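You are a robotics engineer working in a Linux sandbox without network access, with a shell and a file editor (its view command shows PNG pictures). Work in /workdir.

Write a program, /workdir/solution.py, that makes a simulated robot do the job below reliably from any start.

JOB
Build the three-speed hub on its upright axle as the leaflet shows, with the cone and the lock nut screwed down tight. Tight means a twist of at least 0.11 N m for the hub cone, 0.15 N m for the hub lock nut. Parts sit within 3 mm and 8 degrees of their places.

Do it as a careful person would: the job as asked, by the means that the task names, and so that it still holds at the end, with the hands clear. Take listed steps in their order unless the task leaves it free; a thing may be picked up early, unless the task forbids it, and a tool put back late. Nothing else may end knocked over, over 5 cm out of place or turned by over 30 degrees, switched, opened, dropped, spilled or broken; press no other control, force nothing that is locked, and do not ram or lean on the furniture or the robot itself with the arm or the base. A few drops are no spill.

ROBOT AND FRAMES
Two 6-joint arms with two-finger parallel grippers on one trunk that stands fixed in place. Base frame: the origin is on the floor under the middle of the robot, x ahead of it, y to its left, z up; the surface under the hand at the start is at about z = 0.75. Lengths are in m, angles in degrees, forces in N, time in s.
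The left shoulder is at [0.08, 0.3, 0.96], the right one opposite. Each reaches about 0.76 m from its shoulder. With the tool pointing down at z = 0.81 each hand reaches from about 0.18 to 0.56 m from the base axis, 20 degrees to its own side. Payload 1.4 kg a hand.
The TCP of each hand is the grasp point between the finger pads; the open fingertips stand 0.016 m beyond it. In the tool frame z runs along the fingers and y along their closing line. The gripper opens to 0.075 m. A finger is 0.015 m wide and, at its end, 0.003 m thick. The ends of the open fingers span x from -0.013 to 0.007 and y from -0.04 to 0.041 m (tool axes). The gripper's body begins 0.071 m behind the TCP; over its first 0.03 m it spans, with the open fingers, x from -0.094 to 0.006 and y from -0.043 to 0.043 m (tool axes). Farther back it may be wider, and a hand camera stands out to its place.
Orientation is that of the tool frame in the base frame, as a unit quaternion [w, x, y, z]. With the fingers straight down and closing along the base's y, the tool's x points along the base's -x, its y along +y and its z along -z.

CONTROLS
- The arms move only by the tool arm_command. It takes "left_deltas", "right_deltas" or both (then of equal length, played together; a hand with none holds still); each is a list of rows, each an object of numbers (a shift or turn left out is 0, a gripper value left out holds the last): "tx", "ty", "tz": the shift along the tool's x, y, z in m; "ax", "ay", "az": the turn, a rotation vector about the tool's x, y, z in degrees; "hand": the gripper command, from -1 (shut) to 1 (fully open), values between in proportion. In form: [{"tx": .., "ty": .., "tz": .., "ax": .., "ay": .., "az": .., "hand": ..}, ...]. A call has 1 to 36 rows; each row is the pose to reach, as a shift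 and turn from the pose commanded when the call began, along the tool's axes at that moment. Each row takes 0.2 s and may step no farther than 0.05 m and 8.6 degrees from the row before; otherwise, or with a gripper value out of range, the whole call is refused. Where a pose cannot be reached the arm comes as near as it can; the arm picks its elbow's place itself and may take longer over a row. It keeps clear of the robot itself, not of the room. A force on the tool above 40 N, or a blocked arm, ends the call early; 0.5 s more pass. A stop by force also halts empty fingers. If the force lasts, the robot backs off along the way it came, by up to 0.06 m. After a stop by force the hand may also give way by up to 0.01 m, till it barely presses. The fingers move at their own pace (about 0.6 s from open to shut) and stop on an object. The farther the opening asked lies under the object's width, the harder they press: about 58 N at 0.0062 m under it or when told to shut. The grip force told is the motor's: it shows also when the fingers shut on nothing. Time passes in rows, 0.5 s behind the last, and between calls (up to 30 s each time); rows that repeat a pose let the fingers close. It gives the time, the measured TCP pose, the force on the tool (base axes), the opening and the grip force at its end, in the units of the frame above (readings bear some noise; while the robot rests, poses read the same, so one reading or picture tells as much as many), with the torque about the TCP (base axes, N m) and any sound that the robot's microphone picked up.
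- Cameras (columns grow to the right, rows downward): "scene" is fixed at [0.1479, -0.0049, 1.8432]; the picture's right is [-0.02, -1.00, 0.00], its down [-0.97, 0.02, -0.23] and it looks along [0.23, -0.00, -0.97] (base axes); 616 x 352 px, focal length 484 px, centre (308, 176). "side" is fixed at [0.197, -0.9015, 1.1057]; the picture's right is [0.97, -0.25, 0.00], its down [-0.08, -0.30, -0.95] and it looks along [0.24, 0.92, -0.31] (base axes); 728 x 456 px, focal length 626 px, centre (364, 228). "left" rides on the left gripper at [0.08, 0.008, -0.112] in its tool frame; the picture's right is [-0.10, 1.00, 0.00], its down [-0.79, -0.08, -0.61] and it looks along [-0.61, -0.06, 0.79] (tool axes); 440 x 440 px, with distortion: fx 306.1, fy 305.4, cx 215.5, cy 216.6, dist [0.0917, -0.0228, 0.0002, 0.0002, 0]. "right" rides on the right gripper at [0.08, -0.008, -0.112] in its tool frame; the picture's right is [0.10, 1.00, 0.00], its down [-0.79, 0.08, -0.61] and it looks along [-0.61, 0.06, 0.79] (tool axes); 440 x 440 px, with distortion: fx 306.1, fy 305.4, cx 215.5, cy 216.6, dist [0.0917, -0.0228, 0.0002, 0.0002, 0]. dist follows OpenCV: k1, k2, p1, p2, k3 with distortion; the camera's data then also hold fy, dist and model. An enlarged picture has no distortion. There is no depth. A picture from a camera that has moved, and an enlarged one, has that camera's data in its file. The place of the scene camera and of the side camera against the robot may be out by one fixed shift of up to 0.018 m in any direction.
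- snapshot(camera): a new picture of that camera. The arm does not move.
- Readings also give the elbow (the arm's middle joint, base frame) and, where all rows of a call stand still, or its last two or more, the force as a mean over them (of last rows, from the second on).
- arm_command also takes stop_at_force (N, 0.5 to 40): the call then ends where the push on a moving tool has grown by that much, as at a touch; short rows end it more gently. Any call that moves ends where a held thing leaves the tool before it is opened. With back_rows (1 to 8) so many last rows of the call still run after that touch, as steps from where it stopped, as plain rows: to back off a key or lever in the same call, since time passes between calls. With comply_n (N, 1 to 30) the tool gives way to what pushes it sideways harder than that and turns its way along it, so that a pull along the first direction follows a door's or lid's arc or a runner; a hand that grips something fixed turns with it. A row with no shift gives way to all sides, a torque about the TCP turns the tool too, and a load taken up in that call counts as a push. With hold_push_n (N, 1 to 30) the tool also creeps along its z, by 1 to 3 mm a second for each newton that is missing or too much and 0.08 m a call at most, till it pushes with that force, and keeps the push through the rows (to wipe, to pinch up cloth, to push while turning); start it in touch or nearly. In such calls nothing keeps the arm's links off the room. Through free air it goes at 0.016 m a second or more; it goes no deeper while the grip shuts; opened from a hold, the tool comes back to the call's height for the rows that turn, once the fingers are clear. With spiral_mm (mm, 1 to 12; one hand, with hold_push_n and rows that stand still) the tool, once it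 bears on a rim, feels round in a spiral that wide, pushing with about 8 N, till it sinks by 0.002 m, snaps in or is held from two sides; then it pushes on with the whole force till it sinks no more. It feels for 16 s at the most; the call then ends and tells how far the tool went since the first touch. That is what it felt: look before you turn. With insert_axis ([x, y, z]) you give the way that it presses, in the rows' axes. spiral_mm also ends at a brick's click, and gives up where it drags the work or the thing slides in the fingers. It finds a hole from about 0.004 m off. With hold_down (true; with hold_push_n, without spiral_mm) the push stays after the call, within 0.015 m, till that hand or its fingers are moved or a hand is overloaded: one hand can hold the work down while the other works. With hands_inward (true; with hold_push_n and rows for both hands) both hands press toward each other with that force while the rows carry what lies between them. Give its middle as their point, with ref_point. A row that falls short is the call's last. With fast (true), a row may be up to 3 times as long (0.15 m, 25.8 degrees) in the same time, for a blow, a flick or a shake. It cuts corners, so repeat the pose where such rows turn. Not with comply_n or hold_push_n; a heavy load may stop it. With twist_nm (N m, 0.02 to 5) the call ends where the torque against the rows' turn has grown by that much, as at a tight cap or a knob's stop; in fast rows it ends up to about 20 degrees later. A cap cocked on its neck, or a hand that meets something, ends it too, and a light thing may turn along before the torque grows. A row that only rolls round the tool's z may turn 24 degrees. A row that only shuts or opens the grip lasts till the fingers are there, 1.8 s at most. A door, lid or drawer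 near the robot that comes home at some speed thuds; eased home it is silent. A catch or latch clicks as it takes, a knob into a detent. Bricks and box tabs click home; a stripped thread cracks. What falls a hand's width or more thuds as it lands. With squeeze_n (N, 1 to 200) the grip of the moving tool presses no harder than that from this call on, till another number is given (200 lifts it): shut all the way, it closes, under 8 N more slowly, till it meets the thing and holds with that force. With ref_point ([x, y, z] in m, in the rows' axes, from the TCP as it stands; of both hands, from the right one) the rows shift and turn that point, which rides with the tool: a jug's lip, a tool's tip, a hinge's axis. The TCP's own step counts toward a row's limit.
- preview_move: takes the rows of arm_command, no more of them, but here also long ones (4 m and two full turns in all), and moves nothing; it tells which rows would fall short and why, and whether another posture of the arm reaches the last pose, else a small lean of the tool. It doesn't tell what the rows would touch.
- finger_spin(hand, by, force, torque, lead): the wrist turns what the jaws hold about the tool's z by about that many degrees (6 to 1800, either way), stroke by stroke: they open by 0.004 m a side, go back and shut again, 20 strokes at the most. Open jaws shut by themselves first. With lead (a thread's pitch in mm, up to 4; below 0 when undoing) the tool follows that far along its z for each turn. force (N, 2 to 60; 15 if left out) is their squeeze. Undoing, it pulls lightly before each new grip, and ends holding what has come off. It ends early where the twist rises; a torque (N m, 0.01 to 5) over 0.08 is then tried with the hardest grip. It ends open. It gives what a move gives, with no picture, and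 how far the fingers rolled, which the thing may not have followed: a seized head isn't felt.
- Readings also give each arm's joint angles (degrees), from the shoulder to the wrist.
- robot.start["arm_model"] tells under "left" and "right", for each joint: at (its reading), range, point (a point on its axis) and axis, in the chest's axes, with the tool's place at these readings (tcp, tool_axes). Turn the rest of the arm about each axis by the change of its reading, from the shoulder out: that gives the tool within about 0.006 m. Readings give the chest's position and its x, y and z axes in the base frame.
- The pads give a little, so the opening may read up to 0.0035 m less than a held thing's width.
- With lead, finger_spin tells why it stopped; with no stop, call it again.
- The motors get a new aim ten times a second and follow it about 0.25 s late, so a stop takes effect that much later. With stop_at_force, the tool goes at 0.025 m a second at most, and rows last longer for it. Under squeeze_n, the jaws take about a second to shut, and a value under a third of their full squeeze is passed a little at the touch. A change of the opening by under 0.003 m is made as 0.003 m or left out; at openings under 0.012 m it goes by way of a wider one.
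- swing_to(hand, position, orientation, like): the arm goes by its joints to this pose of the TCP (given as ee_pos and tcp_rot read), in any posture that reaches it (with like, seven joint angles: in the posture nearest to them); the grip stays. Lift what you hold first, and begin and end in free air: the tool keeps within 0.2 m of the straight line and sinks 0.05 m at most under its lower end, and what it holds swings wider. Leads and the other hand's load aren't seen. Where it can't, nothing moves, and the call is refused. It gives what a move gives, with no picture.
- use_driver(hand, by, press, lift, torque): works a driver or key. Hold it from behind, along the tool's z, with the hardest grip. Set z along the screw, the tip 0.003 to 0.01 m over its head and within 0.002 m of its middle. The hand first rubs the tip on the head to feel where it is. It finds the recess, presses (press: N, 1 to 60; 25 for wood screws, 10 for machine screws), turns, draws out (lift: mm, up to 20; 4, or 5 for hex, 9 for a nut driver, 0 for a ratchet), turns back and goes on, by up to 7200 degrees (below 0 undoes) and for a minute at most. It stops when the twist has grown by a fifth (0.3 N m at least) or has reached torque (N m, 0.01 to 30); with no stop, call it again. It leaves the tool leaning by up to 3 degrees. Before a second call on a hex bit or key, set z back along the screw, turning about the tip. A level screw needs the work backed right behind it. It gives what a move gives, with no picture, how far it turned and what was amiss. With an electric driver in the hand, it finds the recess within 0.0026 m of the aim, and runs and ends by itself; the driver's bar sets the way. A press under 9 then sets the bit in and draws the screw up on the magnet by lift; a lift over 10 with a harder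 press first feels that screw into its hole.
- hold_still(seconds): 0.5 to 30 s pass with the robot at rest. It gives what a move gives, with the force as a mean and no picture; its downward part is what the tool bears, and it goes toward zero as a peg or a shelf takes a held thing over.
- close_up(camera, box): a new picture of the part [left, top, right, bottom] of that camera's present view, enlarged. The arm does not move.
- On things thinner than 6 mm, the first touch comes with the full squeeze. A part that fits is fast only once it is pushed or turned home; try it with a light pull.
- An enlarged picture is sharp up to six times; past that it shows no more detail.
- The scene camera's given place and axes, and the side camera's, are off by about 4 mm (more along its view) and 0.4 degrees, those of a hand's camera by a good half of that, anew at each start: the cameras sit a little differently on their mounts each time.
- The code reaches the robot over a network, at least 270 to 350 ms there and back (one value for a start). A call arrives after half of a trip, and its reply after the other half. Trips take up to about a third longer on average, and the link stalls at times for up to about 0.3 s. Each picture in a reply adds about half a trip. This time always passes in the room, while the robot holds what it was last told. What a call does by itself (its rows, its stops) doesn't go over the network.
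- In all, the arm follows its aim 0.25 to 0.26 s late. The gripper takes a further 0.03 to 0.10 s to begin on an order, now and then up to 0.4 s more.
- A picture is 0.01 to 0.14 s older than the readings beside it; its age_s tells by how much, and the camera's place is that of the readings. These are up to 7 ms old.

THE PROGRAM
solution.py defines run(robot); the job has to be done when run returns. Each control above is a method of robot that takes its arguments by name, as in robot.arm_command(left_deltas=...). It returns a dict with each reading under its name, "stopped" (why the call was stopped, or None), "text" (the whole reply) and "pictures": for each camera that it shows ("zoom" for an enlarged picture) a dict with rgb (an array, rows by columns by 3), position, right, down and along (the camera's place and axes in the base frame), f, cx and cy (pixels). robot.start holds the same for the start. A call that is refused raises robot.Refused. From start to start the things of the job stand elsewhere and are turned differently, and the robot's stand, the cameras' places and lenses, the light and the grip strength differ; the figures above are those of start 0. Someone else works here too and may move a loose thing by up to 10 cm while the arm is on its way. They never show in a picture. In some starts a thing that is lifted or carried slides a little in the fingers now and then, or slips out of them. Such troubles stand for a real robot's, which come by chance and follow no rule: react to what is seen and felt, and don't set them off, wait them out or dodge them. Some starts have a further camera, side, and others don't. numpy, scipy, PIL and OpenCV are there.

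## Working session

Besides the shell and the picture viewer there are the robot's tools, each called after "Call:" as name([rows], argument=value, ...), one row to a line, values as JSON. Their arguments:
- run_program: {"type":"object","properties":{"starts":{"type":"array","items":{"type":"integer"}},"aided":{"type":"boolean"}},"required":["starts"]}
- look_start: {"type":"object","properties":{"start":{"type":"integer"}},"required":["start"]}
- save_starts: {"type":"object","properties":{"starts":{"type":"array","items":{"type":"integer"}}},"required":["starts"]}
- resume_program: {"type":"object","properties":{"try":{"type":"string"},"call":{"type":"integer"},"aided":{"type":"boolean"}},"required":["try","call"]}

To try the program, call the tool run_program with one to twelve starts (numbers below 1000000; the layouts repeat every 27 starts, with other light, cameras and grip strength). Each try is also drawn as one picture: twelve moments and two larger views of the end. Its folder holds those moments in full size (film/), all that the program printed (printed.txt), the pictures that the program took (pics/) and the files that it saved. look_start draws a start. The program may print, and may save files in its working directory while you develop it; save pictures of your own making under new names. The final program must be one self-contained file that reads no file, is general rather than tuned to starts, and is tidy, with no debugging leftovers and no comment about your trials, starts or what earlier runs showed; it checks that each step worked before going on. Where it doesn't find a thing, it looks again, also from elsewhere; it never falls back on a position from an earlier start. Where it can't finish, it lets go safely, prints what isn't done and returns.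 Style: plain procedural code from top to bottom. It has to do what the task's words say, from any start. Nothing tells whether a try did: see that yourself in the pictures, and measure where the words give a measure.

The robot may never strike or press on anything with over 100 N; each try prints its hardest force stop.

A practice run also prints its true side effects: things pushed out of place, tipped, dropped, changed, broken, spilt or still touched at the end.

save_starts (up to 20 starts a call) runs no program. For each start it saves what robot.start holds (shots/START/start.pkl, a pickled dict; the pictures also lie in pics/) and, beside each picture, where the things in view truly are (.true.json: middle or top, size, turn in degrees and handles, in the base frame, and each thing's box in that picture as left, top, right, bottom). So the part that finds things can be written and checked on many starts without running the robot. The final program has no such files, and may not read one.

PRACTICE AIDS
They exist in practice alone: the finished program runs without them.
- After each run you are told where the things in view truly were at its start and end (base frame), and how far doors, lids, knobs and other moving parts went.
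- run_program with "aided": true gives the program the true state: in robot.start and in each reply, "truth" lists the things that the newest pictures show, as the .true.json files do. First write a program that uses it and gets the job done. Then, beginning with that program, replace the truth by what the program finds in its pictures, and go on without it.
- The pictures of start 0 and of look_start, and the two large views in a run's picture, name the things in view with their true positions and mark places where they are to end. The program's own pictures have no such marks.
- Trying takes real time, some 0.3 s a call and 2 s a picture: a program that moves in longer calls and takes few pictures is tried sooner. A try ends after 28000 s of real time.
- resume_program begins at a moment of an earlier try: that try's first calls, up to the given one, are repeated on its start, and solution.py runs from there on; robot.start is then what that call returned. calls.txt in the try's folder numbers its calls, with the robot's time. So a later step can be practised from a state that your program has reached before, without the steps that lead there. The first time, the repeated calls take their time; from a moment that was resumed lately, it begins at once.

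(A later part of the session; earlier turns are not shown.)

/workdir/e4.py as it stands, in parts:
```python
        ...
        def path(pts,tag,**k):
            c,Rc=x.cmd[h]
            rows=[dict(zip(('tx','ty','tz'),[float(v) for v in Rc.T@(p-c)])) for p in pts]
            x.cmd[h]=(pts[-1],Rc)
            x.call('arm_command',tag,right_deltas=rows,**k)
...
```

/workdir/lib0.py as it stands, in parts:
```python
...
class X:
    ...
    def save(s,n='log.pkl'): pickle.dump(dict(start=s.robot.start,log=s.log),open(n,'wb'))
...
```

Call:
run_program(starts=[525,537,538,539,540,541,542,543,544,545,546,547])

```text
start 525: the program ran to its end; ended at 2609 s after 1598 calls; force stops 0; side effects: none; picture: runs/075_start525/film.png
truly, at the start (base frame, m): large hub ball cage middle [0.332, 0.053, 0.753], turned 111.0 degrees; sprocket driver middle [0.294, -0.015, 0.762], turned 5.0 degrees; brass ball ring middle [0.252, 0.181, 0.756], turned 127.0 degrees; red clutch spring middle [0.42, 0.404, 0.754], turned 103.0 degrees; sliding clutch middle [0.264, 0.3, 0.754], turned 85.0 degrees; planet carrier middle [0.434, -0.039, 0.764], turned 91.0 degrees; toothed gear ring middle [0.376, -0.132, 0.771], turned 16.0 degrees; pawl plate middle [0.547, 0.219, 0.759], turned -21.0 degrees; hub shell middle [0.273, -0.255, 0.792], turned 178.0 degrees; small hub ball cage middle [0.376, 0.068, 0.753], turned -172.0 degrees; green axle spacer middle [0.543, 0.151, 0.754], turned 10.0 degrees; planet gear middle [0.331, 0.344, 0.756], turned -42.0 degrees; planet gear middle [0.323, 0.111, 0.756], turned -149.0 degrees; planet gear middle [0.38, 0.129, 0.756], turned 99.0 degrees; blue pawl middle [0.517, -0.08, 0.755], turned 21.0 degrees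; blue pawl middle [0.478, -0.361, 0.755], turned -62.0 degrees
truly, at the end (base frame, m): large hub ball cage middle [0.445, 0.095, 0.782], turned 144.0 degrees; sprocket driver middle [0.445, 0.095, 0.793], turned -32.0 degrees; brass ball ring middle [0.445, 0.096, 0.795], turned -159.0 degrees; red clutch spring middle [0.445, 0.095, 0.81], turned 83.0 degrees; sliding clutch middle [0.445, 0.095, 0.819], turned 41.0 degrees; planet carrier middle [0.445, 0.095, 0.836], turned 166.0 degrees; toothed gear ring middle [0.445, 0.095, 0.822], turned 57.0 degrees; pawl plate middle [0.445, 0.094, 0.851], turned 166.0 degrees; hub shell middle [0.445, 0.095, 0.835], turned 132.0 degrees; small hub ball cage middle [0.445, 0.095, 0.876], turned -139.0 degrees; green axle spacer middle [0.445, 0.095, 0.895], turned 33.0 degrees; planet gear middle [0.459, 0.099, 0.837], turned 117.0 degrees; planet gear middle [0.442, 0.08, 0.837], turned -129.0 degrees; planet gear middle [0.435, 0.104, 0.837], turned 84.0 degrees; blue pawl middle [0.461, 0.096, 0.855], turned -13.0 degrees; blue pawl middle [0.428, 0.093, 0.855], turned 166.0 degrees
Trouble: the fingers can't get round the blue pawl.
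Trouble: the small ball cage is not where it lay.
The hub is built and screwed tight.

start 537: the program ran to its end; ended at 2496 s after 1488 calls; force stops 0; side effects: none; picture: runs/075_start537/film.png
truly, at the start (base frame, m): large hub ball cage middle [0.511, 0.121, 0.753], turned 101.0 degrees; sprocket driver middle [0.433, 0.319, 0.762], turned -176.0 degrees; brass ball ring middle [0.501, 0.416, 0.756], turned -12.0 degrees; red clutch spring middle [0.314, 0.116, 0.754], turned 154.0 degrees; sliding clutch middle [0.295, 0.356, 0.754], turned -32.0 degrees; planet carrier middle [0.428, 0.06, 0.764], turned 156.0 degrees; toothed gear ring middle [0.483, -0.288, 0.771], turned -52.0 degrees; pawl plate middle [0.602, 0.085, 0.759], turned 91.0 degrees; hub shell middle [0.669, -0.277, 0.792], turned 64.0 degrees; small hub ball cage middle [0.354, -0.019, 0.753], turned -115.0 degrees; green axle spacer middle [0.506, -0.057, 0.754], turned -100.0 degrees; planet gear middle [0.367, 0.279, 0.756], turned -80.0 degrees; planet gear middle [0.573, 0.326, 0.756], turned -120.0 degrees; blue pawl middle [0.54, 0.062, 0.755], turned 155.0 degrees; hub cone middle [0.361, -0.138, 0.755], turned 69.0 degrees; hub lock nut middle [0.599, -0.072, 0.754], turned -153.0 degrees
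truly, at the end (base frame, m): sprocket driver middle [0.495, 0.045, 0.793], turned 153.0 degrees; brass ball ring middle [0.495, 0.045, 0.795], turned -57.0 degrees; red clutch spring middle [0.495, 0.045, 0.81], turned 117.0 degrees; sliding clutch middle [0.495, 0.045, 0.819], turned -132.0 degrees; planet carrier middle [0.495, 0.045, 0.836], turned -148.0 degrees; toothed gear ring middle [0.495, 0.045, 0.822], turned -39.0 degrees; pawl plate middle [0.494, 0.045, 0.851], turned -28.0 degrees; hub shell middle [0.495, 0.045, 0.835], turned 94.0 degrees; small hub ball cage middle [0.495, 0.045, 0.876], turned -92.0 degrees; green axle spacer middle [0.494, 0.045, 0.895], turned -100.0 degrees; planet gear middle [0.481, 0.044, 0.837], turned -78.0 degrees; planet gear middle [0.502, 0.057, 0.837], turned 115.0 degrees; planet gear middle [0.502, 0.033, 0.837], turned -9.0 degrees; hub cone middle [0.495, 0.045, 0.886], turned 110.0 degrees; hub lock nut middle [0.495, 0.045, 0.903], turned -139.0 degrees; stabiliser nut middle [0.095, -0.52, 0.754], turned 180.0 degrees
The hub is built and screwed tight.

start 538: the program ran to its end; ended at 2672 s after 1639 calls; force stops 0; side effects: none; picture: runs/075_start538/film.png
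truly, at the start (base frame, m): large hub ball cage middle [0.359, -0.037, 0.753], turned -5.0 degrees; sprocket driver middle [0.663, 0.341, 0.762], turned 62.0 degrees; brass ball ring middle [0.464, 0.321, 0.756], turned 3.0 degrees; red clutch spring middle [0.36, 0.224, 0.754], turned 28.0 degrees; sliding clutch middle [0.491, -0.063, 0.754], turned -88.0 degrees; planet carrier middle [0.493, 0.097, 0.764], turned 178.0 degrees; toothed gear ring middle [0.511, -0.173, 0.771], turned 29.0 degrees; pawl plate middle [0.619, -0.008, 0.759], turned 54.0 degrees; hub shell middle [0.504, -0.336, 0.792], turned -54.0 degrees; small hub ball cage middle [0.576, -0.198, 0.753], turned 159.0 degrees; green axle spacer middle [0.487, 0.022, 0.754], turned 75.0 degrees; planet gear middle [0.694, 0.121, 0.756], turned -159.0 degrees; planet gear middle [0.361, 0.052, 0.756], turned -135.0 degrees; planet gear middle [0.388, 0.018, 0.756], turned -67.0 degrees; blue pawl middle [0.391, -0.201, 0.755], turned 90.0 degrees; blue pawl middle [0.397, -0.228, 0.755], turned 106.0 degrees
truly, at the end (base frame, m): large hub ball cage middle [0.545, -0.005, 0.782], turned 23.0 degrees; sprocket driver middle [0.545, -0.005, 0.793], turned 44.0 degrees; brass ball ring middle [0.545, -0.005, 0.795], turned -20.0 degrees; red clutch spring middle [0.545, -0.005, 0.81], turned 17.0 degrees; sliding clutch middle [0.545, -0.005, 0.819], turned -111.0 degrees; planet carrier middle [0.545, -0.005, 0.836], turned -155.0 degrees; toothed gear ring middle [0.545, -0.005, 0.822], turned 51.0 degrees; pawl plate middle [0.544, -0.005, 0.851], turned -156.0 degrees; hub shell middle [0.545, -0.004, 0.835], turned -31.0 degrees; small hub ball cage middle [0.545, -0.005, 0.876],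 turned 168.0 degrees; green axle spacer middle [0.545, -0.005, 0.895], turned 61.0 degrees; planet gear middle [0.553, 0.007, 0.837], turned 93.0 degrees; planet gear middle [0.53, -0.004, 0.837], turned -101.0 degrees; planet gear middle [0.551, -0.018, 0.837], turned 1.0 degrees; blue pawl middle [0.532, -0.016, 0.855], turned -155.0 degrees; blue pawl middle [0.556, 0.006, 0.855], turned 26.0 degrees
Trouble: the hub shell is not where it lay.
The hub is built and screwed tight.

start 539: the program ran to its end; ended at 2282 s after 1397 calls; force stops 0; side effects: none; picture: runs/075_start539/film.png
truly, at the start (base frame, m): large hub ball cage middle [0.317, 0.11, 0.753], turned 28.0 degrees; sprocket driver middle [0.564, 0.336, 0.762], turned 45.0 degrees; brass ball ring middle [0.373, 0.208, 0.756], turned -10.0 degrees; red clutch spring middle [0.538, 0.121, 0.754], turned -157.0 degrees; sliding clutch middle [0.53, -0.082, 0.754], turned 31.0 degrees; planet carrier middle [0.409, -0.092, 0.764], turned 105.0 degrees; toothed gear ring middle [0.347, -0.183, 0.771], turned -138.0 degrees; pawl plate middle [0.44, 0.086, 0.759], turned 128.0 degrees; hub shell middle [0.552, -0.397, 0.792], turned -34.0 degrees; small hub ball cage middle [0.529, -0.169, 0.753], turned 120.0 degrees; green axle spacer middle [0.731, -0.271, 0.754], turned -27.0 degrees; planet gear middle [0.601, -0.14, 0.756], turned 31.0 degrees; planet gear middle [0.355, 0.268, 0.756], turned -51.0 degrees; planet gear middle [0.5, 0.071, 0.756], turned -22.0 degrees; blue pawl middle [0.428, -0.209, 0.755], turned 17.0 degrees; hub cone middle [0.531, -0.283, 0.755], turned 113.0 degrees
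truly, at the end (base frame, m): large hub ball cage middle [0.495, -0.005, 0.782], turned -11.0 degrees; sprocket driver middle [0.495, -0.005, 0.793], turned 18.0 degrees; brass ball ring middle [0.495, -0.005, 0.795], turned -15.0 degrees; red clutch spring middle [0.495, -0.005, 0.81], turned -154.0 degrees; sliding clutch middle [0.495, -0.005, 0.819], turned 71.0 degrees; planet carrier middle [0.495, -0.005, 0.836], turned 84.0 degrees; toothed gear ring middle [0.494, -0.005, 0.822], turned -105.0 degrees; pawl plate middle [0.494, -0.005, 0.851], turned -35.0 degrees; hub shell middle [0.495, -0.005, 0.835], turned 5.0 degrees; small hub ball cage middle [0.495, -0.005, 0.876], turned 124.0 degrees; green axle spacer middle [0.495, -0.005, 0.895], turned 42.0 degrees; planet gear middle [0.48, -0.003, 0.837], turned 5.0 degrees; planet gear middle [0.503, 0.007, 0.837], turned -147.0 degrees; planet gear middle [0.5, -0.018, 0.837], turned 116.0 degrees; hub cone middle [0.495, -0.005, 0.886], turned 133.0 degrees; hub lock nut middle [0.495, -0.005, 0.903], turned 87.0 degrees
Trouble: the gear ring is not where it lay.
The hub is built and screwed tight.

start 540: the program ran to its end; ended at 2224 s after 1383 calls; force stops 0; side effects: none; picture: runs/075_start540/film.png
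truly, at the start (base frame, m): large hub ball cage middle [0.436, -0.236, 0.753], turned 66.0 degrees; sprocket driver middle [0.301, 0.285, 0.762], turned -131.0 degrees; brass ball ring middle [0.556, 0.297, 0.756], turned 57.0 degrees; red clutch spring middle [0.268, 0.03, 0.754], turned 122.0 degrees; sliding clutch middle [0.412, 0.287, 0.754], turned 44.0 degrees; planet carrier middle [0.233, -0.069, 0.764], turned 62.0 degrees; toothed gear ring middle [0.235, -0.295, 0.771], turned -39.0 degrees; pawl plate middle [0.338, -0.043, 0.759], turned -170.0 degrees; hub shell middle [0.467, -0.361, 0.792], turned -130.0 degrees; small hub ball cage middle [0.38, -0.239, 0.753], turned 103.0 degrees; green axle spacer middle [0.386, -0.397, 0.754], turned 79.0 degrees; planet gear middle [0.461, -0.018, 0.756], turned 50.0 degrees; planet gear middle [0.501, 0.117, 0.756], turned 83.0 degrees; blue pawl middle [0.289, -0.393, 0.755], turned 96.0 degrees; blue pawl middle [0.289, -0.09, 0.755], turned 168.0 degrees; hub cone middle [0.538, -0.051, 0.755], turned -96.0 degrees
truly, at the end (base frame, m): large hub ball cage middle [0.395, -0.055, 0.782], turned 43.0 degrees; sprocket driver middle [0.395, -0.055, 0.793], turned 156.0 degrees; brass ball ring middle [0.395, -0.055, 0.795], turned 60.0 degrees; sliding clutch middle [0.395, -0.055, 0.819], turned 27.0 degrees; toothed gear ring middle [0.395, -0.055, 0.822], turned 67.0 degrees; pawl plate middle [0.394, -0.055, 0.851], turned -35.0 degrees; hub shell middle [0.395, -0.055, 0.835], turned -113.0 degrees; small hub ball cage middle [0.395, -0.055, 0.876], turned 97.0 degrees; green axle spacer middle [0.394, -0.055, 0.895], turned 106.0 degrees; planet gear middle [0.4, -0.068, 0.837], turned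 -140.0 degrees; planet gear middle [0.403, -0.043, 0.837], turned -14.0 degrees; blue pawl middle [0.41, -0.059, 0.855], turned -30.0 degrees; blue pawl middle [0.378, -0.05, 0.855], turned 146.0 degrees; hub cone middle [0.395, -0.055, 0.886], turned -131.0 degrees; hub lock nut middle [0.395, -0.055, 0.903], turned 146.0 degrees
The hub is built and screwed tight.

start 541: the program ran to its end; ended at 2325 s after 1421 calls; force stops 0; side effects: none; picture: runs/075_start541/film.png
truly, at the start (base frame, m): large hub ball cage middle [0.229, 0.26, 0.753], turned -20.0 degrees; sprocket driver middle [0.463, 0.133, 0.762], turned 166.0 degrees; brass ball ring middle [0.33, 0.386, 0.756], turned 57.0 degrees; red clutch spring middle [0.591, 0.263, 0.754], turned 163.0 degrees; sliding clutch middle [0.502, -0.035, 0.754], turned -65.0 degrees; planet carrier middle [0.396, 0.297, 0.764], turned 58.0 degrees; toothed gear ring middle [0.294, 0.108, 0.771], turned -141.0 degrees; pawl plate middle [0.519, -0.356, 0.759], turned 11.0 degrees; hub shell middle [0.334, -0.277, 0.792], turned 92.0 degrees; small hub ball cage middle [0.451, -0.165, 0.753], turned -147.0 degrees; green axle spacer middle [0.327, -0.382, 0.754], turned -96.0 degrees; planet gear middle [0.301, -0.204, 0.756], turned 33.0 degrees; planet gear middle [0.41, -0.072, 0.756], turned 57.0 degrees; planet gear middle [0.507, 0.334, 0.756], turned 39.0 degrees; blue pawl middle [0.515, -0.265, 0.755], turned 7.0 degrees; hub cone middle [0.372, -0.21, 0.755], turned 89.0 degrees
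truly, at the end (base frame, m): large hub ball cage middle [0.445, -0.005, 0.782], turned 59.0 degrees; sprocket driver middle [0.445, -0.005, 0.793], turned 172.0 degrees; brass ball ring middle [0.445, -0.004, 0.795], turned -12.0 degrees; red clutch spring middle [0.445, -0.005, 0.81], turned 137.0 degrees; planet carrier middle [0.445, -0.005, 0.836], turned 30.0 degrees; toothed gear ring middle [0.445, -0.005, 0.822], turned 178.0 degrees; pawl plate middle [0.445, -0.006, 0.851], turned 151.0 degrees; hub shell middle [0.445, -0.005, 0.835], turned 121.0 degrees; small hub ball cage middle [0.445, -0.005, 0.876], turned -146.0 degrees; green axle spacer middle [0.445, -0.005, 0.895], turned -26.0 degrees; planet gear middle [0.459, -0.005, 0.837], turned -86.0 degrees; hub cone middle [0.445, -0.005, 0.886], turned 92.0 degrees; hub lock nut middle [0.445, -0.005, 0.903], turned -90.0 degrees
The hub is built and screwed tight.

start 542: the program ran to its end; ended at 2176 s after 1387 calls; force stops 0; side effects: none; picture: runs/075_start542/film.png
truly, at the start (base frame, m): large hub ball cage middle [0.449, 0.323, 0.753], turned 81.0 degrees; sprocket driver middle [0.466, 0.151, 0.762], turned 60.0 degrees; brass ball ring middle [0.311, 0.34, 0.756], turned -134.0 degrees; red clutch spring middle [0.26, 0.01, 0.754], turned -167.0 degrees; sliding clutch middle [0.495, 0.445, 0.754], turned 40.0 degrees; planet carrier middle [0.201, 0.113, 0.764], turned -23.0 degrees; toothed gear ring middle [0.379, 0.134, 0.771], turned 19.0 degrees; pawl plate middle [0.538, -0.295, 0.759], turned 126.0 degrees; hub shell middle [0.229, -0.261, 0.792], turned 158.0 degrees; small hub ball cage middle [0.276, -0.132, 0.753], turned 40.0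 degrees; green axle spacer middle [0.327, 0.045, 0.754], turned 78.0 degrees; planet gear middle [0.346, 0.21, 0.756], turned -87.0 degrees; planet gear middle [0.378, 0.357, 0.756], turned -24.0 degrees; planet gear middle [0.446, 0.368, 0.756], turned -172.0 degrees; hub cone middle [0.482, -0.068, 0.755], turned -46.0 degrees; hub lock nut middle [0.35, -0.058, 0.754], turned 12.0 degrees
truly, at the end (base frame, m): large hub ball cage middle [0.395, 0.045, 0.782], turned 67.0 degrees; sprocket driver middle [0.395, 0.045, 0.793], turned 70.0 degrees; brass ball ring middle [0.395, 0.046, 0.795], turned 159.0 degrees; red clutch spring middle [0.395, 0.045, 0.81], turned 128.0 degrees; planet carrier middle [0.395, 0.045, 0.836], turned -148.0 degrees; toothed gear ring middle [0.395, 0.045, 0.822], turned 33.0 degrees; pawl plate middle [0.395, 0.045, 0.851], turned -26.0 degrees; hub shell middle [0.395, 0.045, 0.835], turned 141.0 degrees; small hub ball cage middle [0.395, 0.045, 0.876], turned 105.0 degrees; green axle spacer middle [0.395, 0.045, 0.895], turned 110.0 degrees; planet gear middle [0.402, 0.033, 0.837], turned 69.0 degrees; planet gear middle [0.38, 0.045, 0.837], turned -40.0 degrees; planet gear middle [0.401, 0.058, 0.837], turned 58.0 degrees; blue pawl middle [0.378, 0.047, 0.855], turned 154.0 degrees; blue pawl middle [0.41, 0.043, 0.855], turned -24.0 degrees; hub cone middle [0.395, 0.045, 0.886], turned -57.0 degrees
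Trouble: the right arm has no clear way.
Trouble: the right arm has no clear way.
The hub is built and screwed tight.

start 543: the program ran to its end; ended at 2295 s after 1398 calls; force stops 0; side effects: none; picture: runs/075_start543/film.png
truly, at the start (base frame, m): large hub ball cage middle [0.273, 0.064, 0.753], turned -124.0 degrees; sprocket driver middle [0.434, 0.222, 0.762], turned 80.0 degrees; brass ball ring middle [0.243, 0.17, 0.756], turned 8.0 degrees; red clutch spring middle [0.217, -0.157, 0.754], turned -70.0 degrees; sliding clutch middle [0.469, 0.143, 0.754], turned -139.0 degrees; planet carrier middle [0.342, 0.139, 0.764], turned 25.0 degrees; toothed gear ring middle [0.404, -0.136, 0.771], turned 154.0 degrees; pawl plate middle [0.391, -0.458, 0.759], turned -138.0 degrees; hub shell middle [0.579, -0.448, 0.792], turned 82.0 degrees; small hub ball cage middle [0.398, -0.28, 0.753], turned -48.0 degrees; green axle spacer middle [0.431, -0.206, 0.754], turned 147.0 degrees; planet gear middle [0.529, 0.313, 0.756], turned 124.0 degrees; planet gear middle [0.457, -0.003, 0.756], turned 13.0 degrees; planet gear middle [0.309, -0.127, 0.756], turned 168.0 degrees; blue pawl middle [0.464, -0.09, 0.755], turned 19.0 degrees; hub cone middle [0.329, 0.05, 0.755], turned -25.0 degrees
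truly, at the end (base frame, m): large hub ball cage middle [0.395, -0.055, 0.782], turned 179.0 degrees; sprocket driver middle [0.395, -0.055, 0.793], turned 77.0 degrees; brass ball ring middle [0.395, -0.055, 0.795], turned 80.0 degrees; red clutch spring middle [0.395, -0.055, 0.81], turned 28.0 degrees; sliding clutch middle [0.395, -0.055, 0.819], turned 149.0 degrees; planet carrier middle [0.395, -0.055, 0.836], turned 37.0 degrees; toothed gear ring middle [0.395, -0.055, 0.822], turned 130.0 degrees; pawl plate middle [0.395, -0.055, 0.851], turned 156.0 degrees; hub shell middle [0.395, -0.055, 0.835], turned 110.0 degrees; small hub ball cage middle [0.395, -0.055, 0.876], turned -41.0 degrees; green axle spacer middle [0.396, -0.055, 0.895], turned 145.0 degrees; planet gear middle [0.386, -0.044, 0.837], turned 70.0 degrees; planet gear middle [0.409, -0.053, 0.837], turned -125.0 degrees; planet gear middle [0.39, -0.069, 0.837], turned 167.0 degrees; blue pawl middle [0.379, -0.054, 0.855], turned 156.0 degrees; hub cone middle [0.395, -0.055, 0.886], turned 0.0 degrees
The hub is built and screwed tight.

start 544: the program ran to its end; ended at 2459 s after 1502 calls; force stops 0; side effects: none; picture: runs/075_start544/film.png
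truly, at the start (base frame, m): large hub ball cage middle [0.521, -0.019, 0.753], turned -146.0 degrees; sprocket driver middle [0.281, 0.369, 0.762], turned 65.0 degrees; brass ball ring middle [0.4, 0.411, 0.756], turned -141.0 degrees; red clutch spring middle [0.483, 0.205, 0.754], turned -54.0 degrees; sliding clutch middle [0.53, 0.081, 0.754], turned 172.0 degrees; planet carrier middle [0.514, 0.31, 0.764], turned 1.0 degrees; toothed gear ring middle [0.45, -0.027, 0.771], turned -49.0 degrees; pawl plate middle [0.562, 0.217, 0.759], turned 24.0 degrees; hub shell middle [0.371, -0.248, 0.792], turned -91.0 degrees; small hub ball cage middle [0.384, 0.039, 0.753], turned 85.0 degrees; green axle spacer middle [0.305, 0.021, 0.754], turned -109.0 degrees; planet gear middle [0.294, 0.25, 0.756], turned -77.0 degrees; planet gear middle [0.391, -0.098, 0.756], turned -163.0 degrees; planet gear middle [0.269, 0.303, 0.756], turned 144.0 degrees; blue pawl middle [0.365, 0.172, 0.755], turned -48.0 degrees; blue pawl middle [0.341, 0.206, 0.755], turned -46.0 degrees
truly, at the end (base frame, m): large hub ball cage middle [0.445, 0.095, 0.782], turned -67.0 degrees; sprocket driver middle [0.445, 0.095, 0.793], turned -13.0 degrees; brass ball ring middle [0.445, 0.095, 0.795], turned -176.0 degrees; red clutch spring middle [0.445, 0.095, 0.81], turned -37.0 degrees; sliding clutch middle [0.445, 0.095, 0.819], turned 174.0 degrees; planet carrier middle [0.445, 0.095, 0.836], turned 77.0 degrees; toothed gear ring middle [0.445, 0.095, 0.822], turned -16.0 degrees; pawl plate middle [0.445, 0.095, 0.851], turned -162.0 degrees; hub shell middle [0.445, 0.095, 0.835], turned -75.0 degrees; small hub ball cage middle [0.445, 0.095, 0.876], turned 71.0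 degrees; green axle spacer middle [0.445, 0.095, 0.895], turned -56.0 degrees; planet gear middle [0.431, 0.099, 0.837], turned -27.0 degrees; planet gear middle [0.449, 0.081, 0.837], turned -100.0 degrees; planet gear middle [0.455, 0.105, 0.837], turned -68.0 degrees; blue pawl middle [0.432, 0.085, 0.855], turned -161.0 degrees; blue pawl middle [0.458, 0.105, 0.855], turned 20.0 degrees
Trouble: the planet gear is not where it lay.
The hub is built and screwed tight.

start 545: the program ran to its end; ended at 2682 s after 1639 calls; force stops 0; side effects: none; picture: runs/075_start545/film.png
truly, at the start (base frame, m): large hub ball cage middle [0.405, 0.231, 0.753], turned -96.0 degrees; sprocket driver middle [0.502, 0.363, 0.762], turned 25.0 degrees; brass ball ring middle [0.482, 0.191, 0.756], turned 41.0 degrees; red clutch spring middle [0.592, 0.257, 0.754], turned 117.0 degrees; sliding clutch middle [0.575, 0.034, 0.754], turned -119.0 degrees; planet carrier middle [0.523, -0.051, 0.764], turned -104.0 degrees; toothed gear ring middle [0.324, -0.133, 0.771], turned 124.0 degrees; pawl plate middle [0.345, 0.074, 0.759], turned -72.0 degrees; hub shell middle [0.52, -0.176, 0.792], turned 174.0 degrees; small hub ball cage middle [0.363, -0.059, 0.753], turned 41.0 degrees; green axle spacer middle [0.596, -0.04, 0.754], turned 46.0 degrees; planet gear middle [0.623, 0.068, 0.756], turned -171.0 degrees; planet gear middle [0.661, 0.023, 0.756], turned 0.0 degrees; planet gear middle [0.57, 0.144, 0.756], turned 85.0 degrees; blue pawl middle [0.41, 0.144, 0.755], turned -39.0 degrees; blue pawl middle [0.387, 0.009, 0.755], turned -158.0 degrees
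truly, at the end (base frame, m): large hub ball cage middle [0.495, 0.095, 0.782], turned -99.0 degrees; sprocket driver middle [0.495, 0.095, 0.793], turned 0.0 degrees; brass ball ring middle [0.495, 0.095, 0.795], turned 36.0 degrees; red clutch spring middle [0.495, 0.095, 0.81], turned 97.0 degrees; sliding clutch middle [0.495, 0.095, 0.819], turned 174.0 degrees; planet carrier middle [0.495, 0.095, 0.836], turned -28.0 degrees; toothed gear ring middle [0.494, 0.095, 0.822], turned 172.0 degrees; pawl plate middle [0.495, 0.095, 0.851], turned -149.0 degrees; hub shell middle [0.495, 0.095, 0.835], turned -171.0 degrees; small hub ball cage middle [0.495, 0.095, 0.876], turned 75.0 degrees; green axle spacer middle [0.494, 0.095, 0.895], turned 45.0 degrees; planet gear middle [0.503, 0.083, 0.837], turned -4.0 degrees; planet gear middle [0.502, 0.108, 0.837], turned -140.0 degrees; planet gear middle [0.481, 0.094, 0.837], turned 121.0 degrees; blue pawl middle [0.505, 0.107, 0.855], turned 36.0 degrees; hub cone middle [0.495, 0.095, 0.886], turned 33.0 degrees
Trouble: the planet carrier slipped out of the fingers.
Trouble: the planet carrier slipped out of the fingers.
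Trouble: the hub cone slipped out of the fingers.
The hub is built and screwed tight.

start 546: the program ran to its end; ended at 2153 s after 1336 calls; force stops 0; side effects: none; picture: runs/075_start546/film.png
truly, at the start (base frame, m): large hub ball cage middle [0.432, 0.305, 0.753], turned -77.0 degrees; sprocket driver middle [0.313, 0.014, 0.762], turned 10.0 degrees; brass ball ring middle [0.366, 0.253, 0.756], turned 87.0 degrees; red clutch spring middle [0.284, 0.392, 0.754], turned 100.0 degrees; sliding clutch middle [0.286, 0.185, 0.754], turned 147.0 degrees; planet carrier middle [0.32, 0.108, 0.764], turned 111.0 degrees; toothed gear ring middle [0.411, -0.172, 0.771], turned -1.0 degrees; pawl plate middle [0.402, -0.332, 0.759], turned 14.0 degrees; hub shell middle [0.519, -0.002, 0.792], turned -135.0 degrees; small hub ball cage middle [0.348, -0.259, 0.753], turned 180.0 degrees; green axle spacer middle [0.567, -0.221, 0.754], turned -161.0 degrees; planet gear middle [0.403, -0.067, 0.756], turned -25.0 degrees; planet gear middle [0.443, 0.14, 0.756], turned 110.0 degrees; blue pawl middle [0.408, -0.117, 0.755], turned -121.0 degrees; blue pawl middle [0.486, -0.425, 0.755], turned 84.0 degrees; hub cone middle [0.512, -0.229, 0.755], turned -158.0 degrees
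truly, at the end (base frame, m): large hub ball cage middle [0.445, -0.005, 0.782], turned -101.0 degrees; sprocket driver middle [0.445, -0.005, 0.793], turned 36.0 degrees; brass ball ring middle [0.446, -0.005, 0.795], turned 79.0 degrees; red clutch spring middle [0.446, -0.005, 0.81], turned 19.0 degrees; sliding clutch middle [0.445, -0.005, 0.819], turned 103.0 degrees; planet carrier middle [0.445, -0.005, 0.836], turned -112.0 degrees; toothed gear ring middle [0.445, -0.005, 0.822], turned -3.0 degrees; pawl plate middle [0.445, -0.005, 0.851], turned 8.0 degrees; hub shell middle [0.446, -0.005, 0.835], turned -179.0 degrees; small hub ball cage middle [0.445, -0.005, 0.876], turned -177.0 degrees; green axle spacer middle [0.446, -0.005, 0.895], turned -155.0 degrees; planet gear middle [0.443, 0.009, 0.837], turned -153.0 degrees; planet gear middle [0.458, -0.011, 0.837], turned -142.0 degrees; blue pawl middle [0.459, 0.003, 0.855], turned 11.0 degrees; hub cone middle [0.445, -0.005, 0.886], turned -166.0 degrees; hub lock nut middle [0.445, -0.005, 0.903], turned -55.0 degrees
The hub is built and screwed tight.

start 547: the program ran to its end; ended at 2261 s after 1365 calls; force stops 0; side effects: none; picture: runs/075_start547/film.png
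truly, at the start (base frame, m): large hub ball cage middle [0.317, 0.298, 0.753], turned -156.0 degrees; sprocket driver middle [0.458, 0.384, 0.762], turned -66.0 degrees; brass ball ring middle [0.567, 0.473, 0.756], turned -64.0 degrees; red clutch spring middle [0.322, -0.029, 0.754], turned 101.0 degrees; sliding clutch middle [0.264, 0.24, 0.754], turned 172.0 degrees; planet carrier middle [0.58, -0.114, 0.764], turned -118.0 degrees; toothed gear ring middle [0.296, 0.158, 0.771], turned 171.0 degrees; pawl plate middle [0.454, -0.21, 0.759], turned -100.0 degrees; hub shell middle [0.544, -0.288, 0.792], turned -13.0 degrees; small hub ball cage middle [0.48, -0.143, 0.753], turned -62.0 degrees; green axle spacer middle [0.359, -0.072, 0.754], turned 95.0 degrees; planet gear middle [0.378, 0.172, 0.756], turned 145.0 degrees; planet gear middle [0.495, 0.281, 0.756], turned 62.0 degrees; planet gear middle [0.478, 0.018, 0.756], turned 112.0 degrees; blue pawl middle [0.388, 0.012, 0.755], turned -121.0 degrees; blue pawl middle [0.508, 0.008, 0.755], turned -170.0 degrees
truly, at the end (base frame, m): large hub ball cage middle [0.445, 0.095, 0.782], turned -115.0 degrees; sprocket driver middle [0.445, 0.095, 0.793], turned -82.0 degrees; brass ball ring middle [0.445, 0.095, 0.795], turned -93.0 degrees; red clutch spring middle [0.445, 0.095, 0.81], turned 141.0 degrees; planet carrier middle [0.445, 0.095, 0.836], turned -42.0 degrees; toothed gear ring middle [0.445, 0.095, 0.822], turned -138.0 degrees; pawl plate middle [0.445, 0.095, 0.851], turned -163.0 degrees; hub shell middle [0.445, 0.095, 0.835], turned 12.0 degrees; small hub ball cage middle [0.445, 0.095, 0.876], turned -45.0 degrees; green axle spacer middle [0.445, 0.095, 0.895],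 turned 137.0 degrees; planet gear middle [0.432, 0.098, 0.837], turned 153.0 degrees; planet gear middle [0.455, 0.106, 0.837], turned -68.0 degrees; planet gear middle [0.45, 0.082, 0.837], turned 152.0 degrees; blue pawl middle [0.432, 0.086, 0.855], turned -162.0 degrees; blue pawl middle [0.458, 0.105, 0.855], turned 17.0 degrees; hub cone middle [0.445, 0.095, 0.886], turned 48.0 degrees
Trouble: the sprocket driver is not where it lay.
The hub is built and screwed tight.
```

```bash
cd /workdir && cmp solution.py final_075.py && cmp solution.py runs/075_start547/solution.py && echo same && python3 - <<'E'
from PIL import Image, ImageDraw
import glob,os
W=400
im=Image.new('RGB',(4*W,3*W))
for i,s in enumerate([525]+list(range(537,548))):
    fs=sorted(glob.glob(f'runs/075_start{s}/pics/*_zoom.png'),key=lambda f:int(os.path.basename(f).split('_')[0]))
    p=Image.open(fs[-1]).convert('RGB'); p.thumbnail((W,W)); ImageDraw.Draw(p).text((4,4),f'{s} {os.path.basename(fs[-1])}',fill=(255,255,0)); im.paste(p,((i%4)*W,(i//4)*W))
im.save('/tmp/ends075.png')
im=Image.new('RGB',(3*640,4*366))
for i,s in enumerate([525]+list(range(537,548))):
    p=Image.open(f'runs/075_start{s}/film.png').convert('RGB').crop((0,617,640,983)); ImageDraw.Draw(p).text((4,4),str(s),fill=(255,0,0)); im.paste(p,((i%3)*640,(i//3)*366))
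im.save('/tmp/rooms075.png')
E
```

```text
same
```

View /tmp/ends075.png

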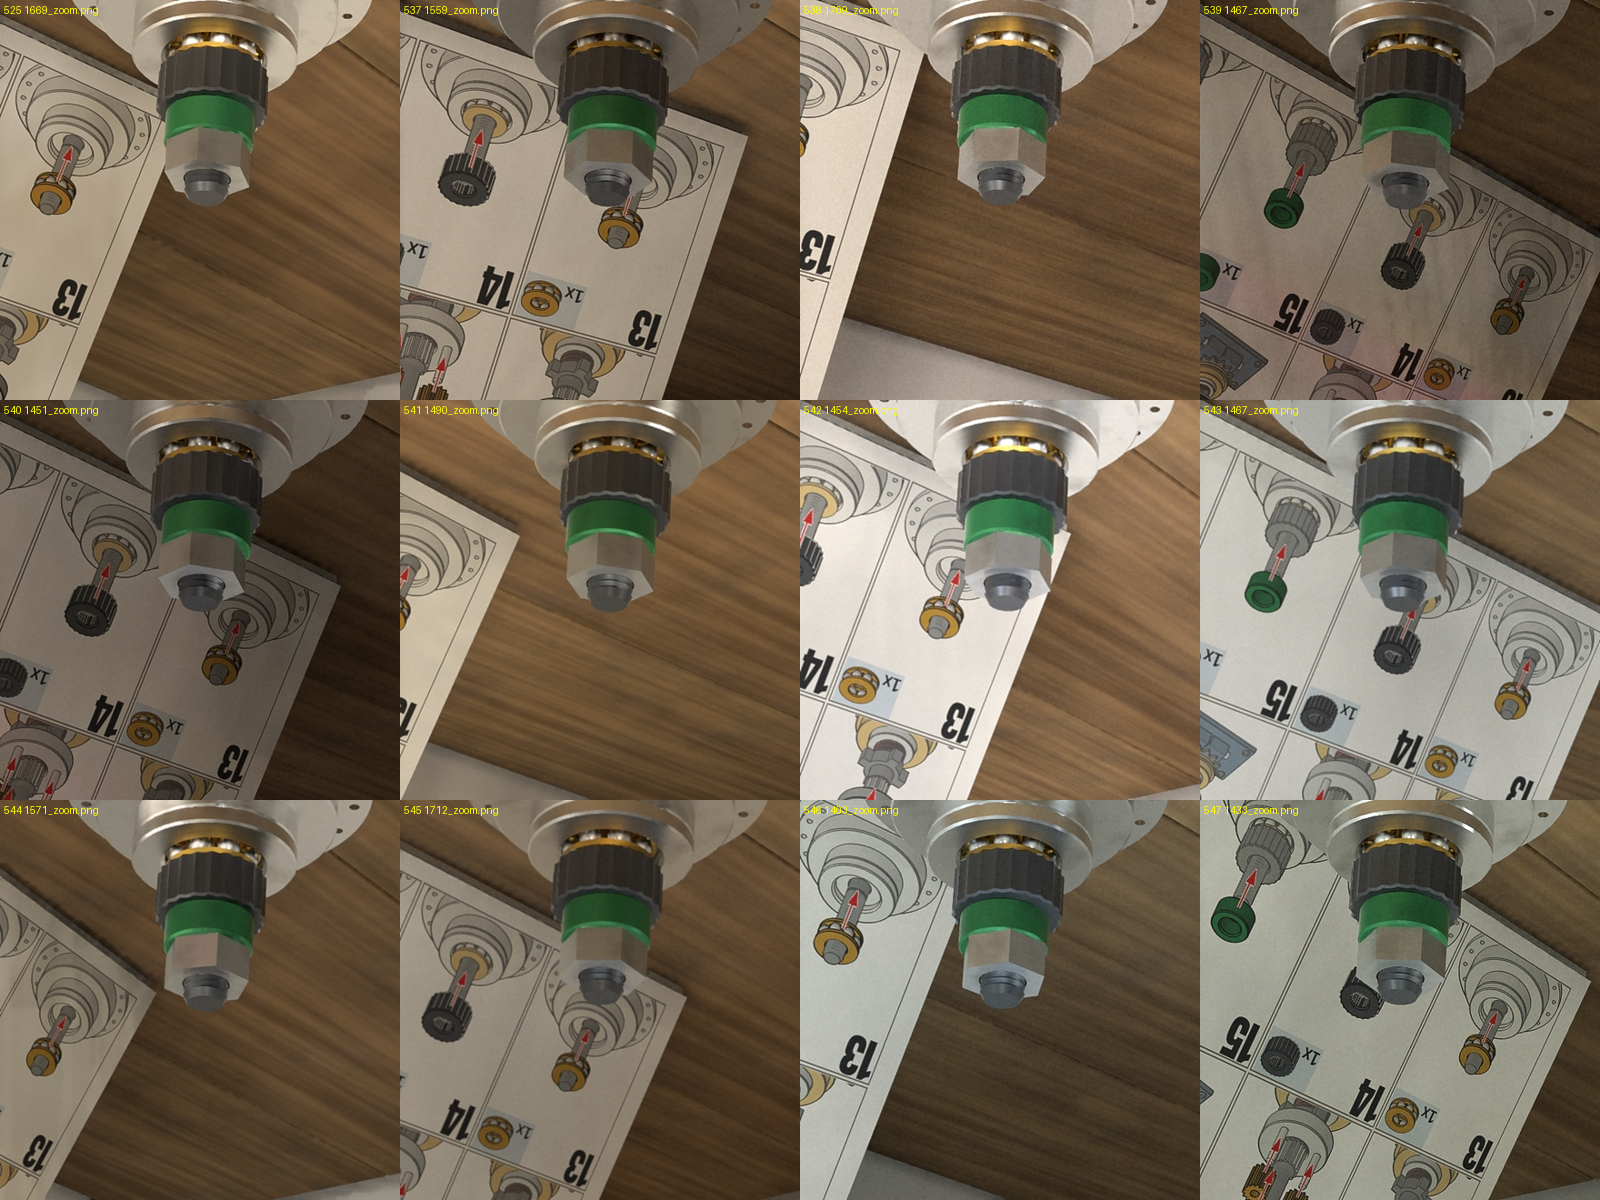

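View /tmp/rooms075.png

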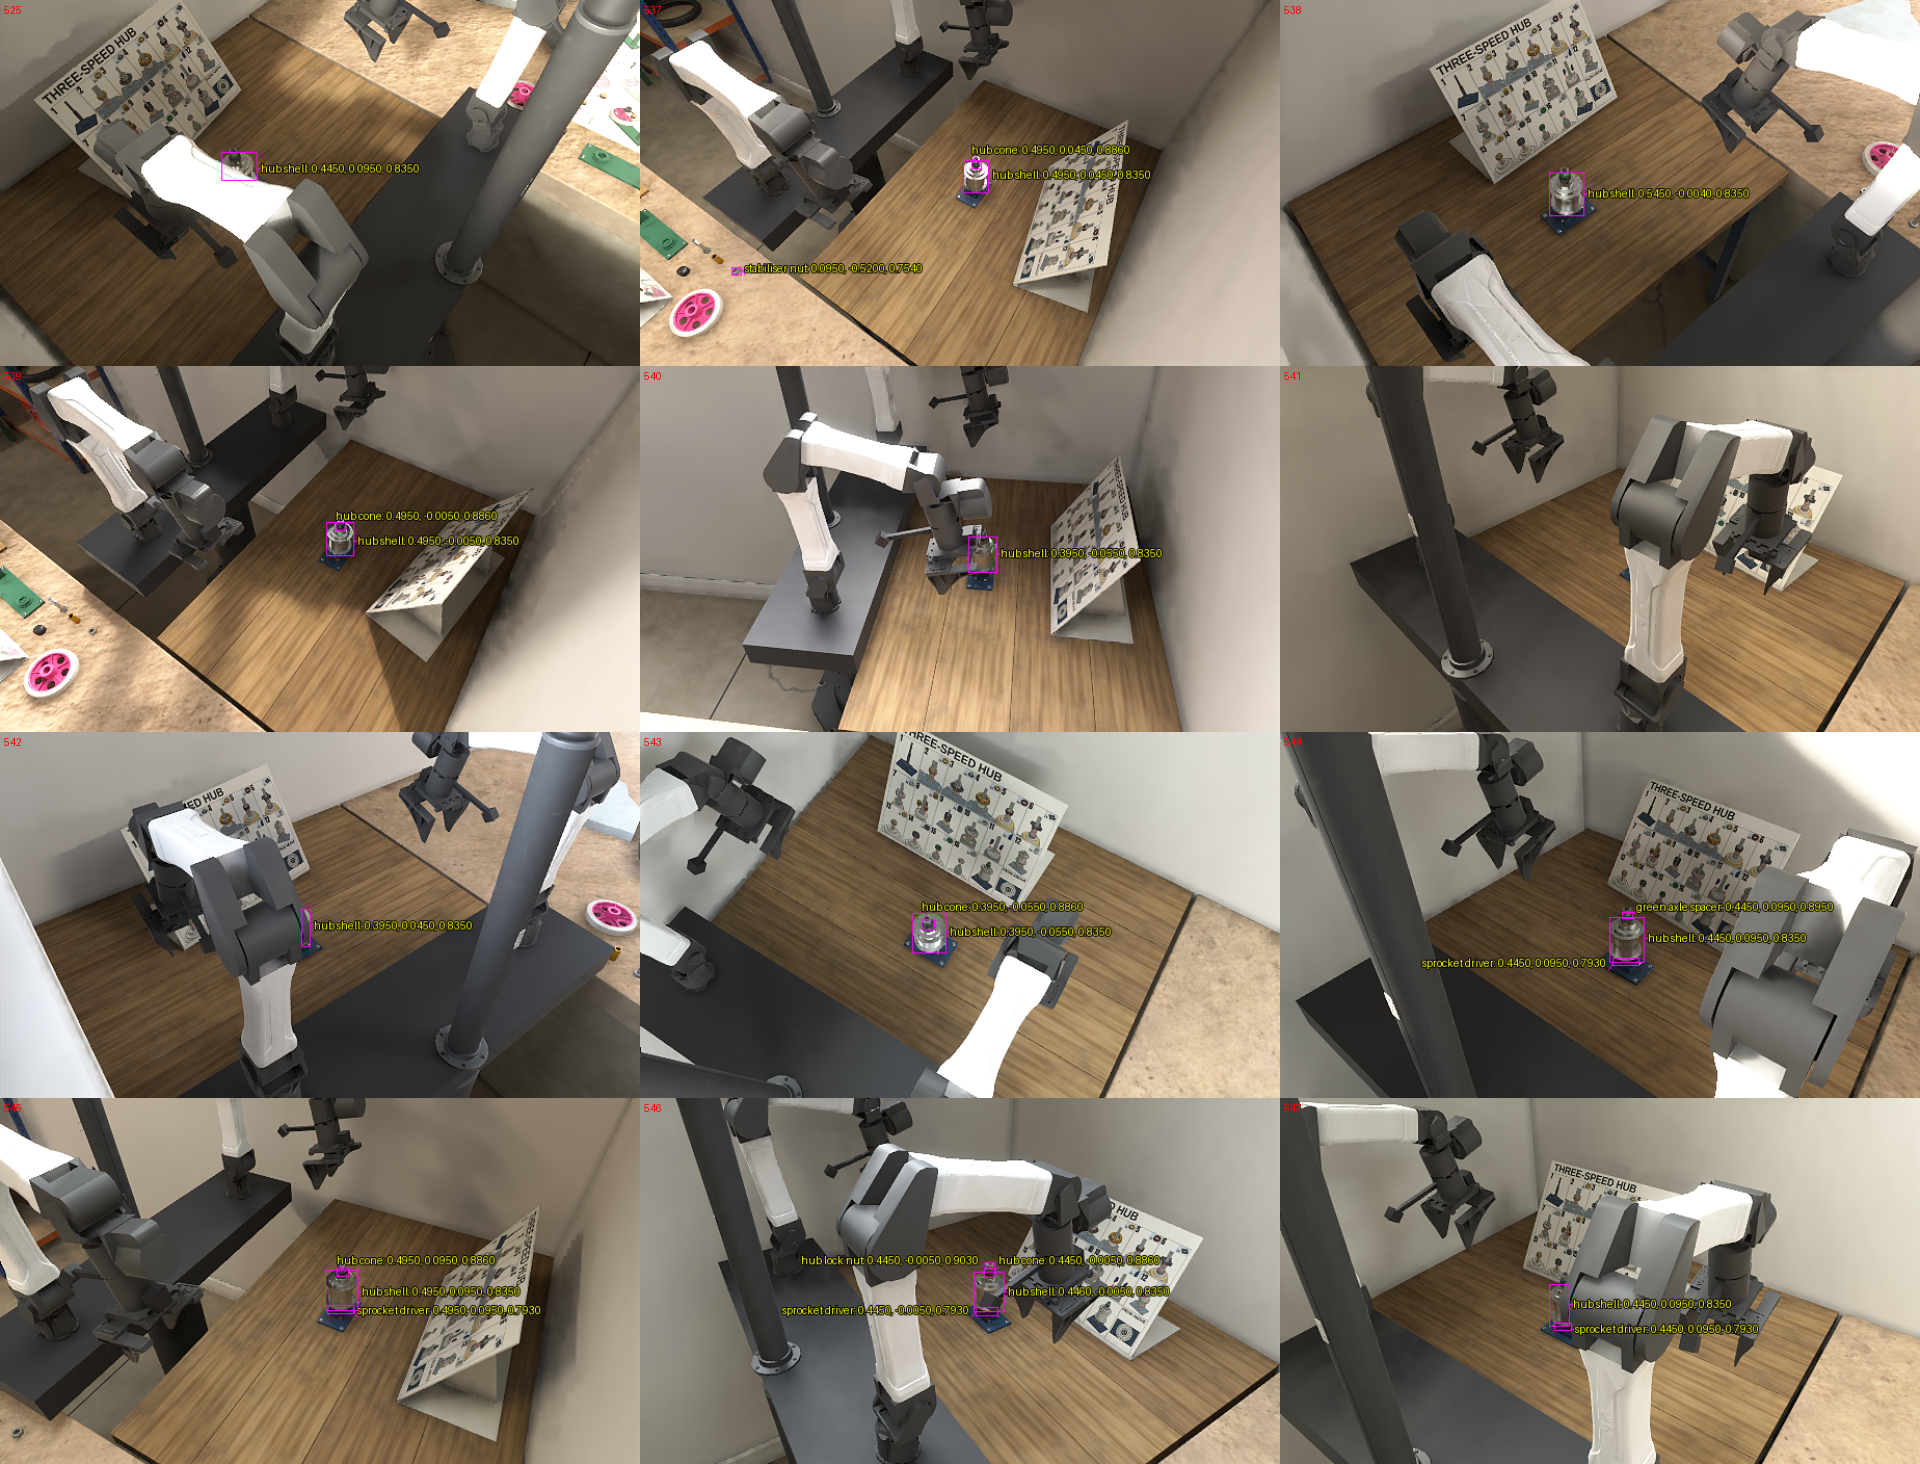

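View /workdir/runs/075_start545/film.png

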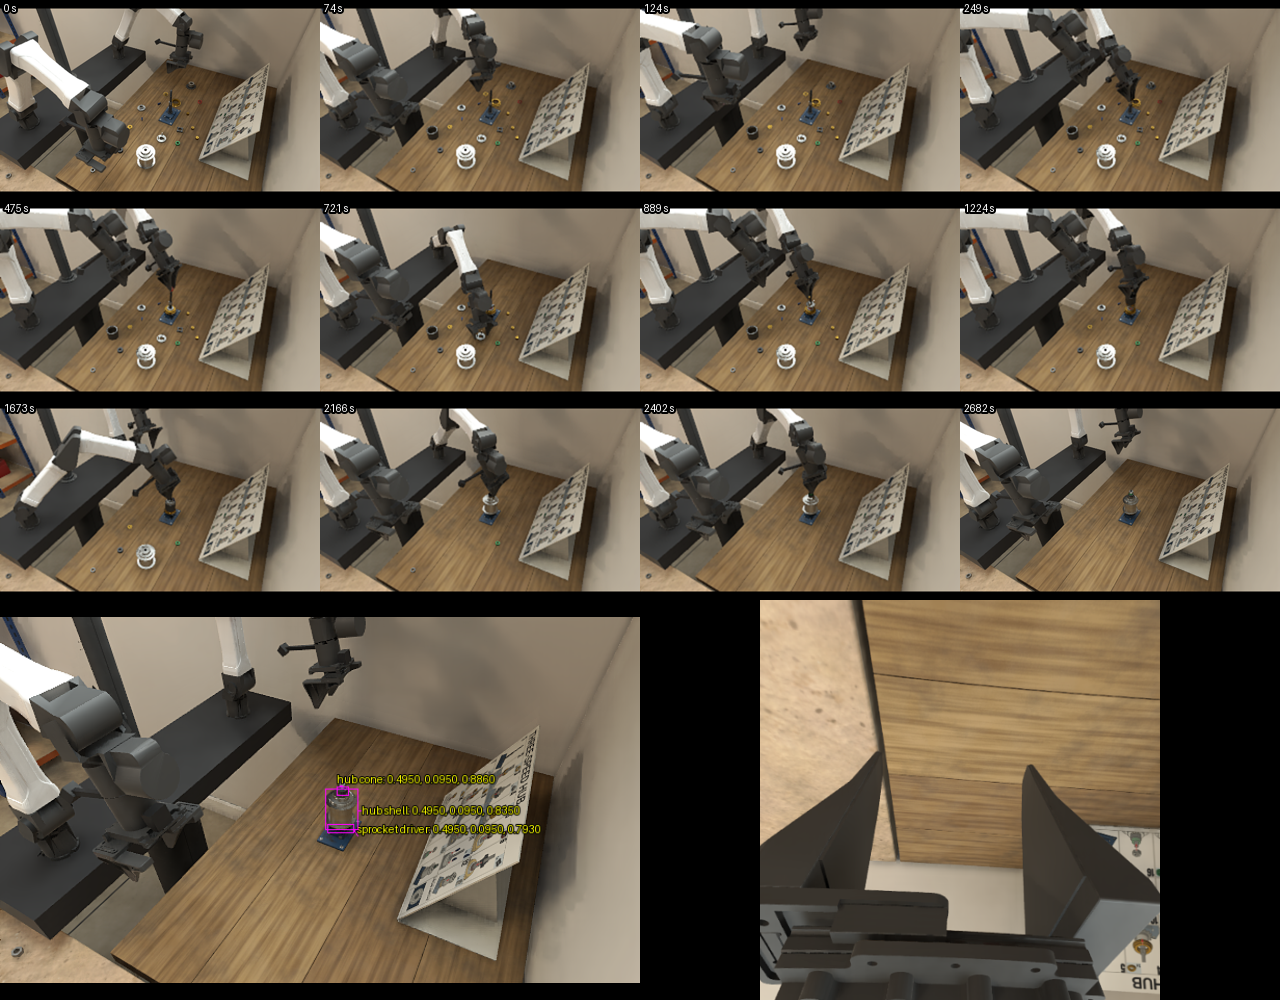

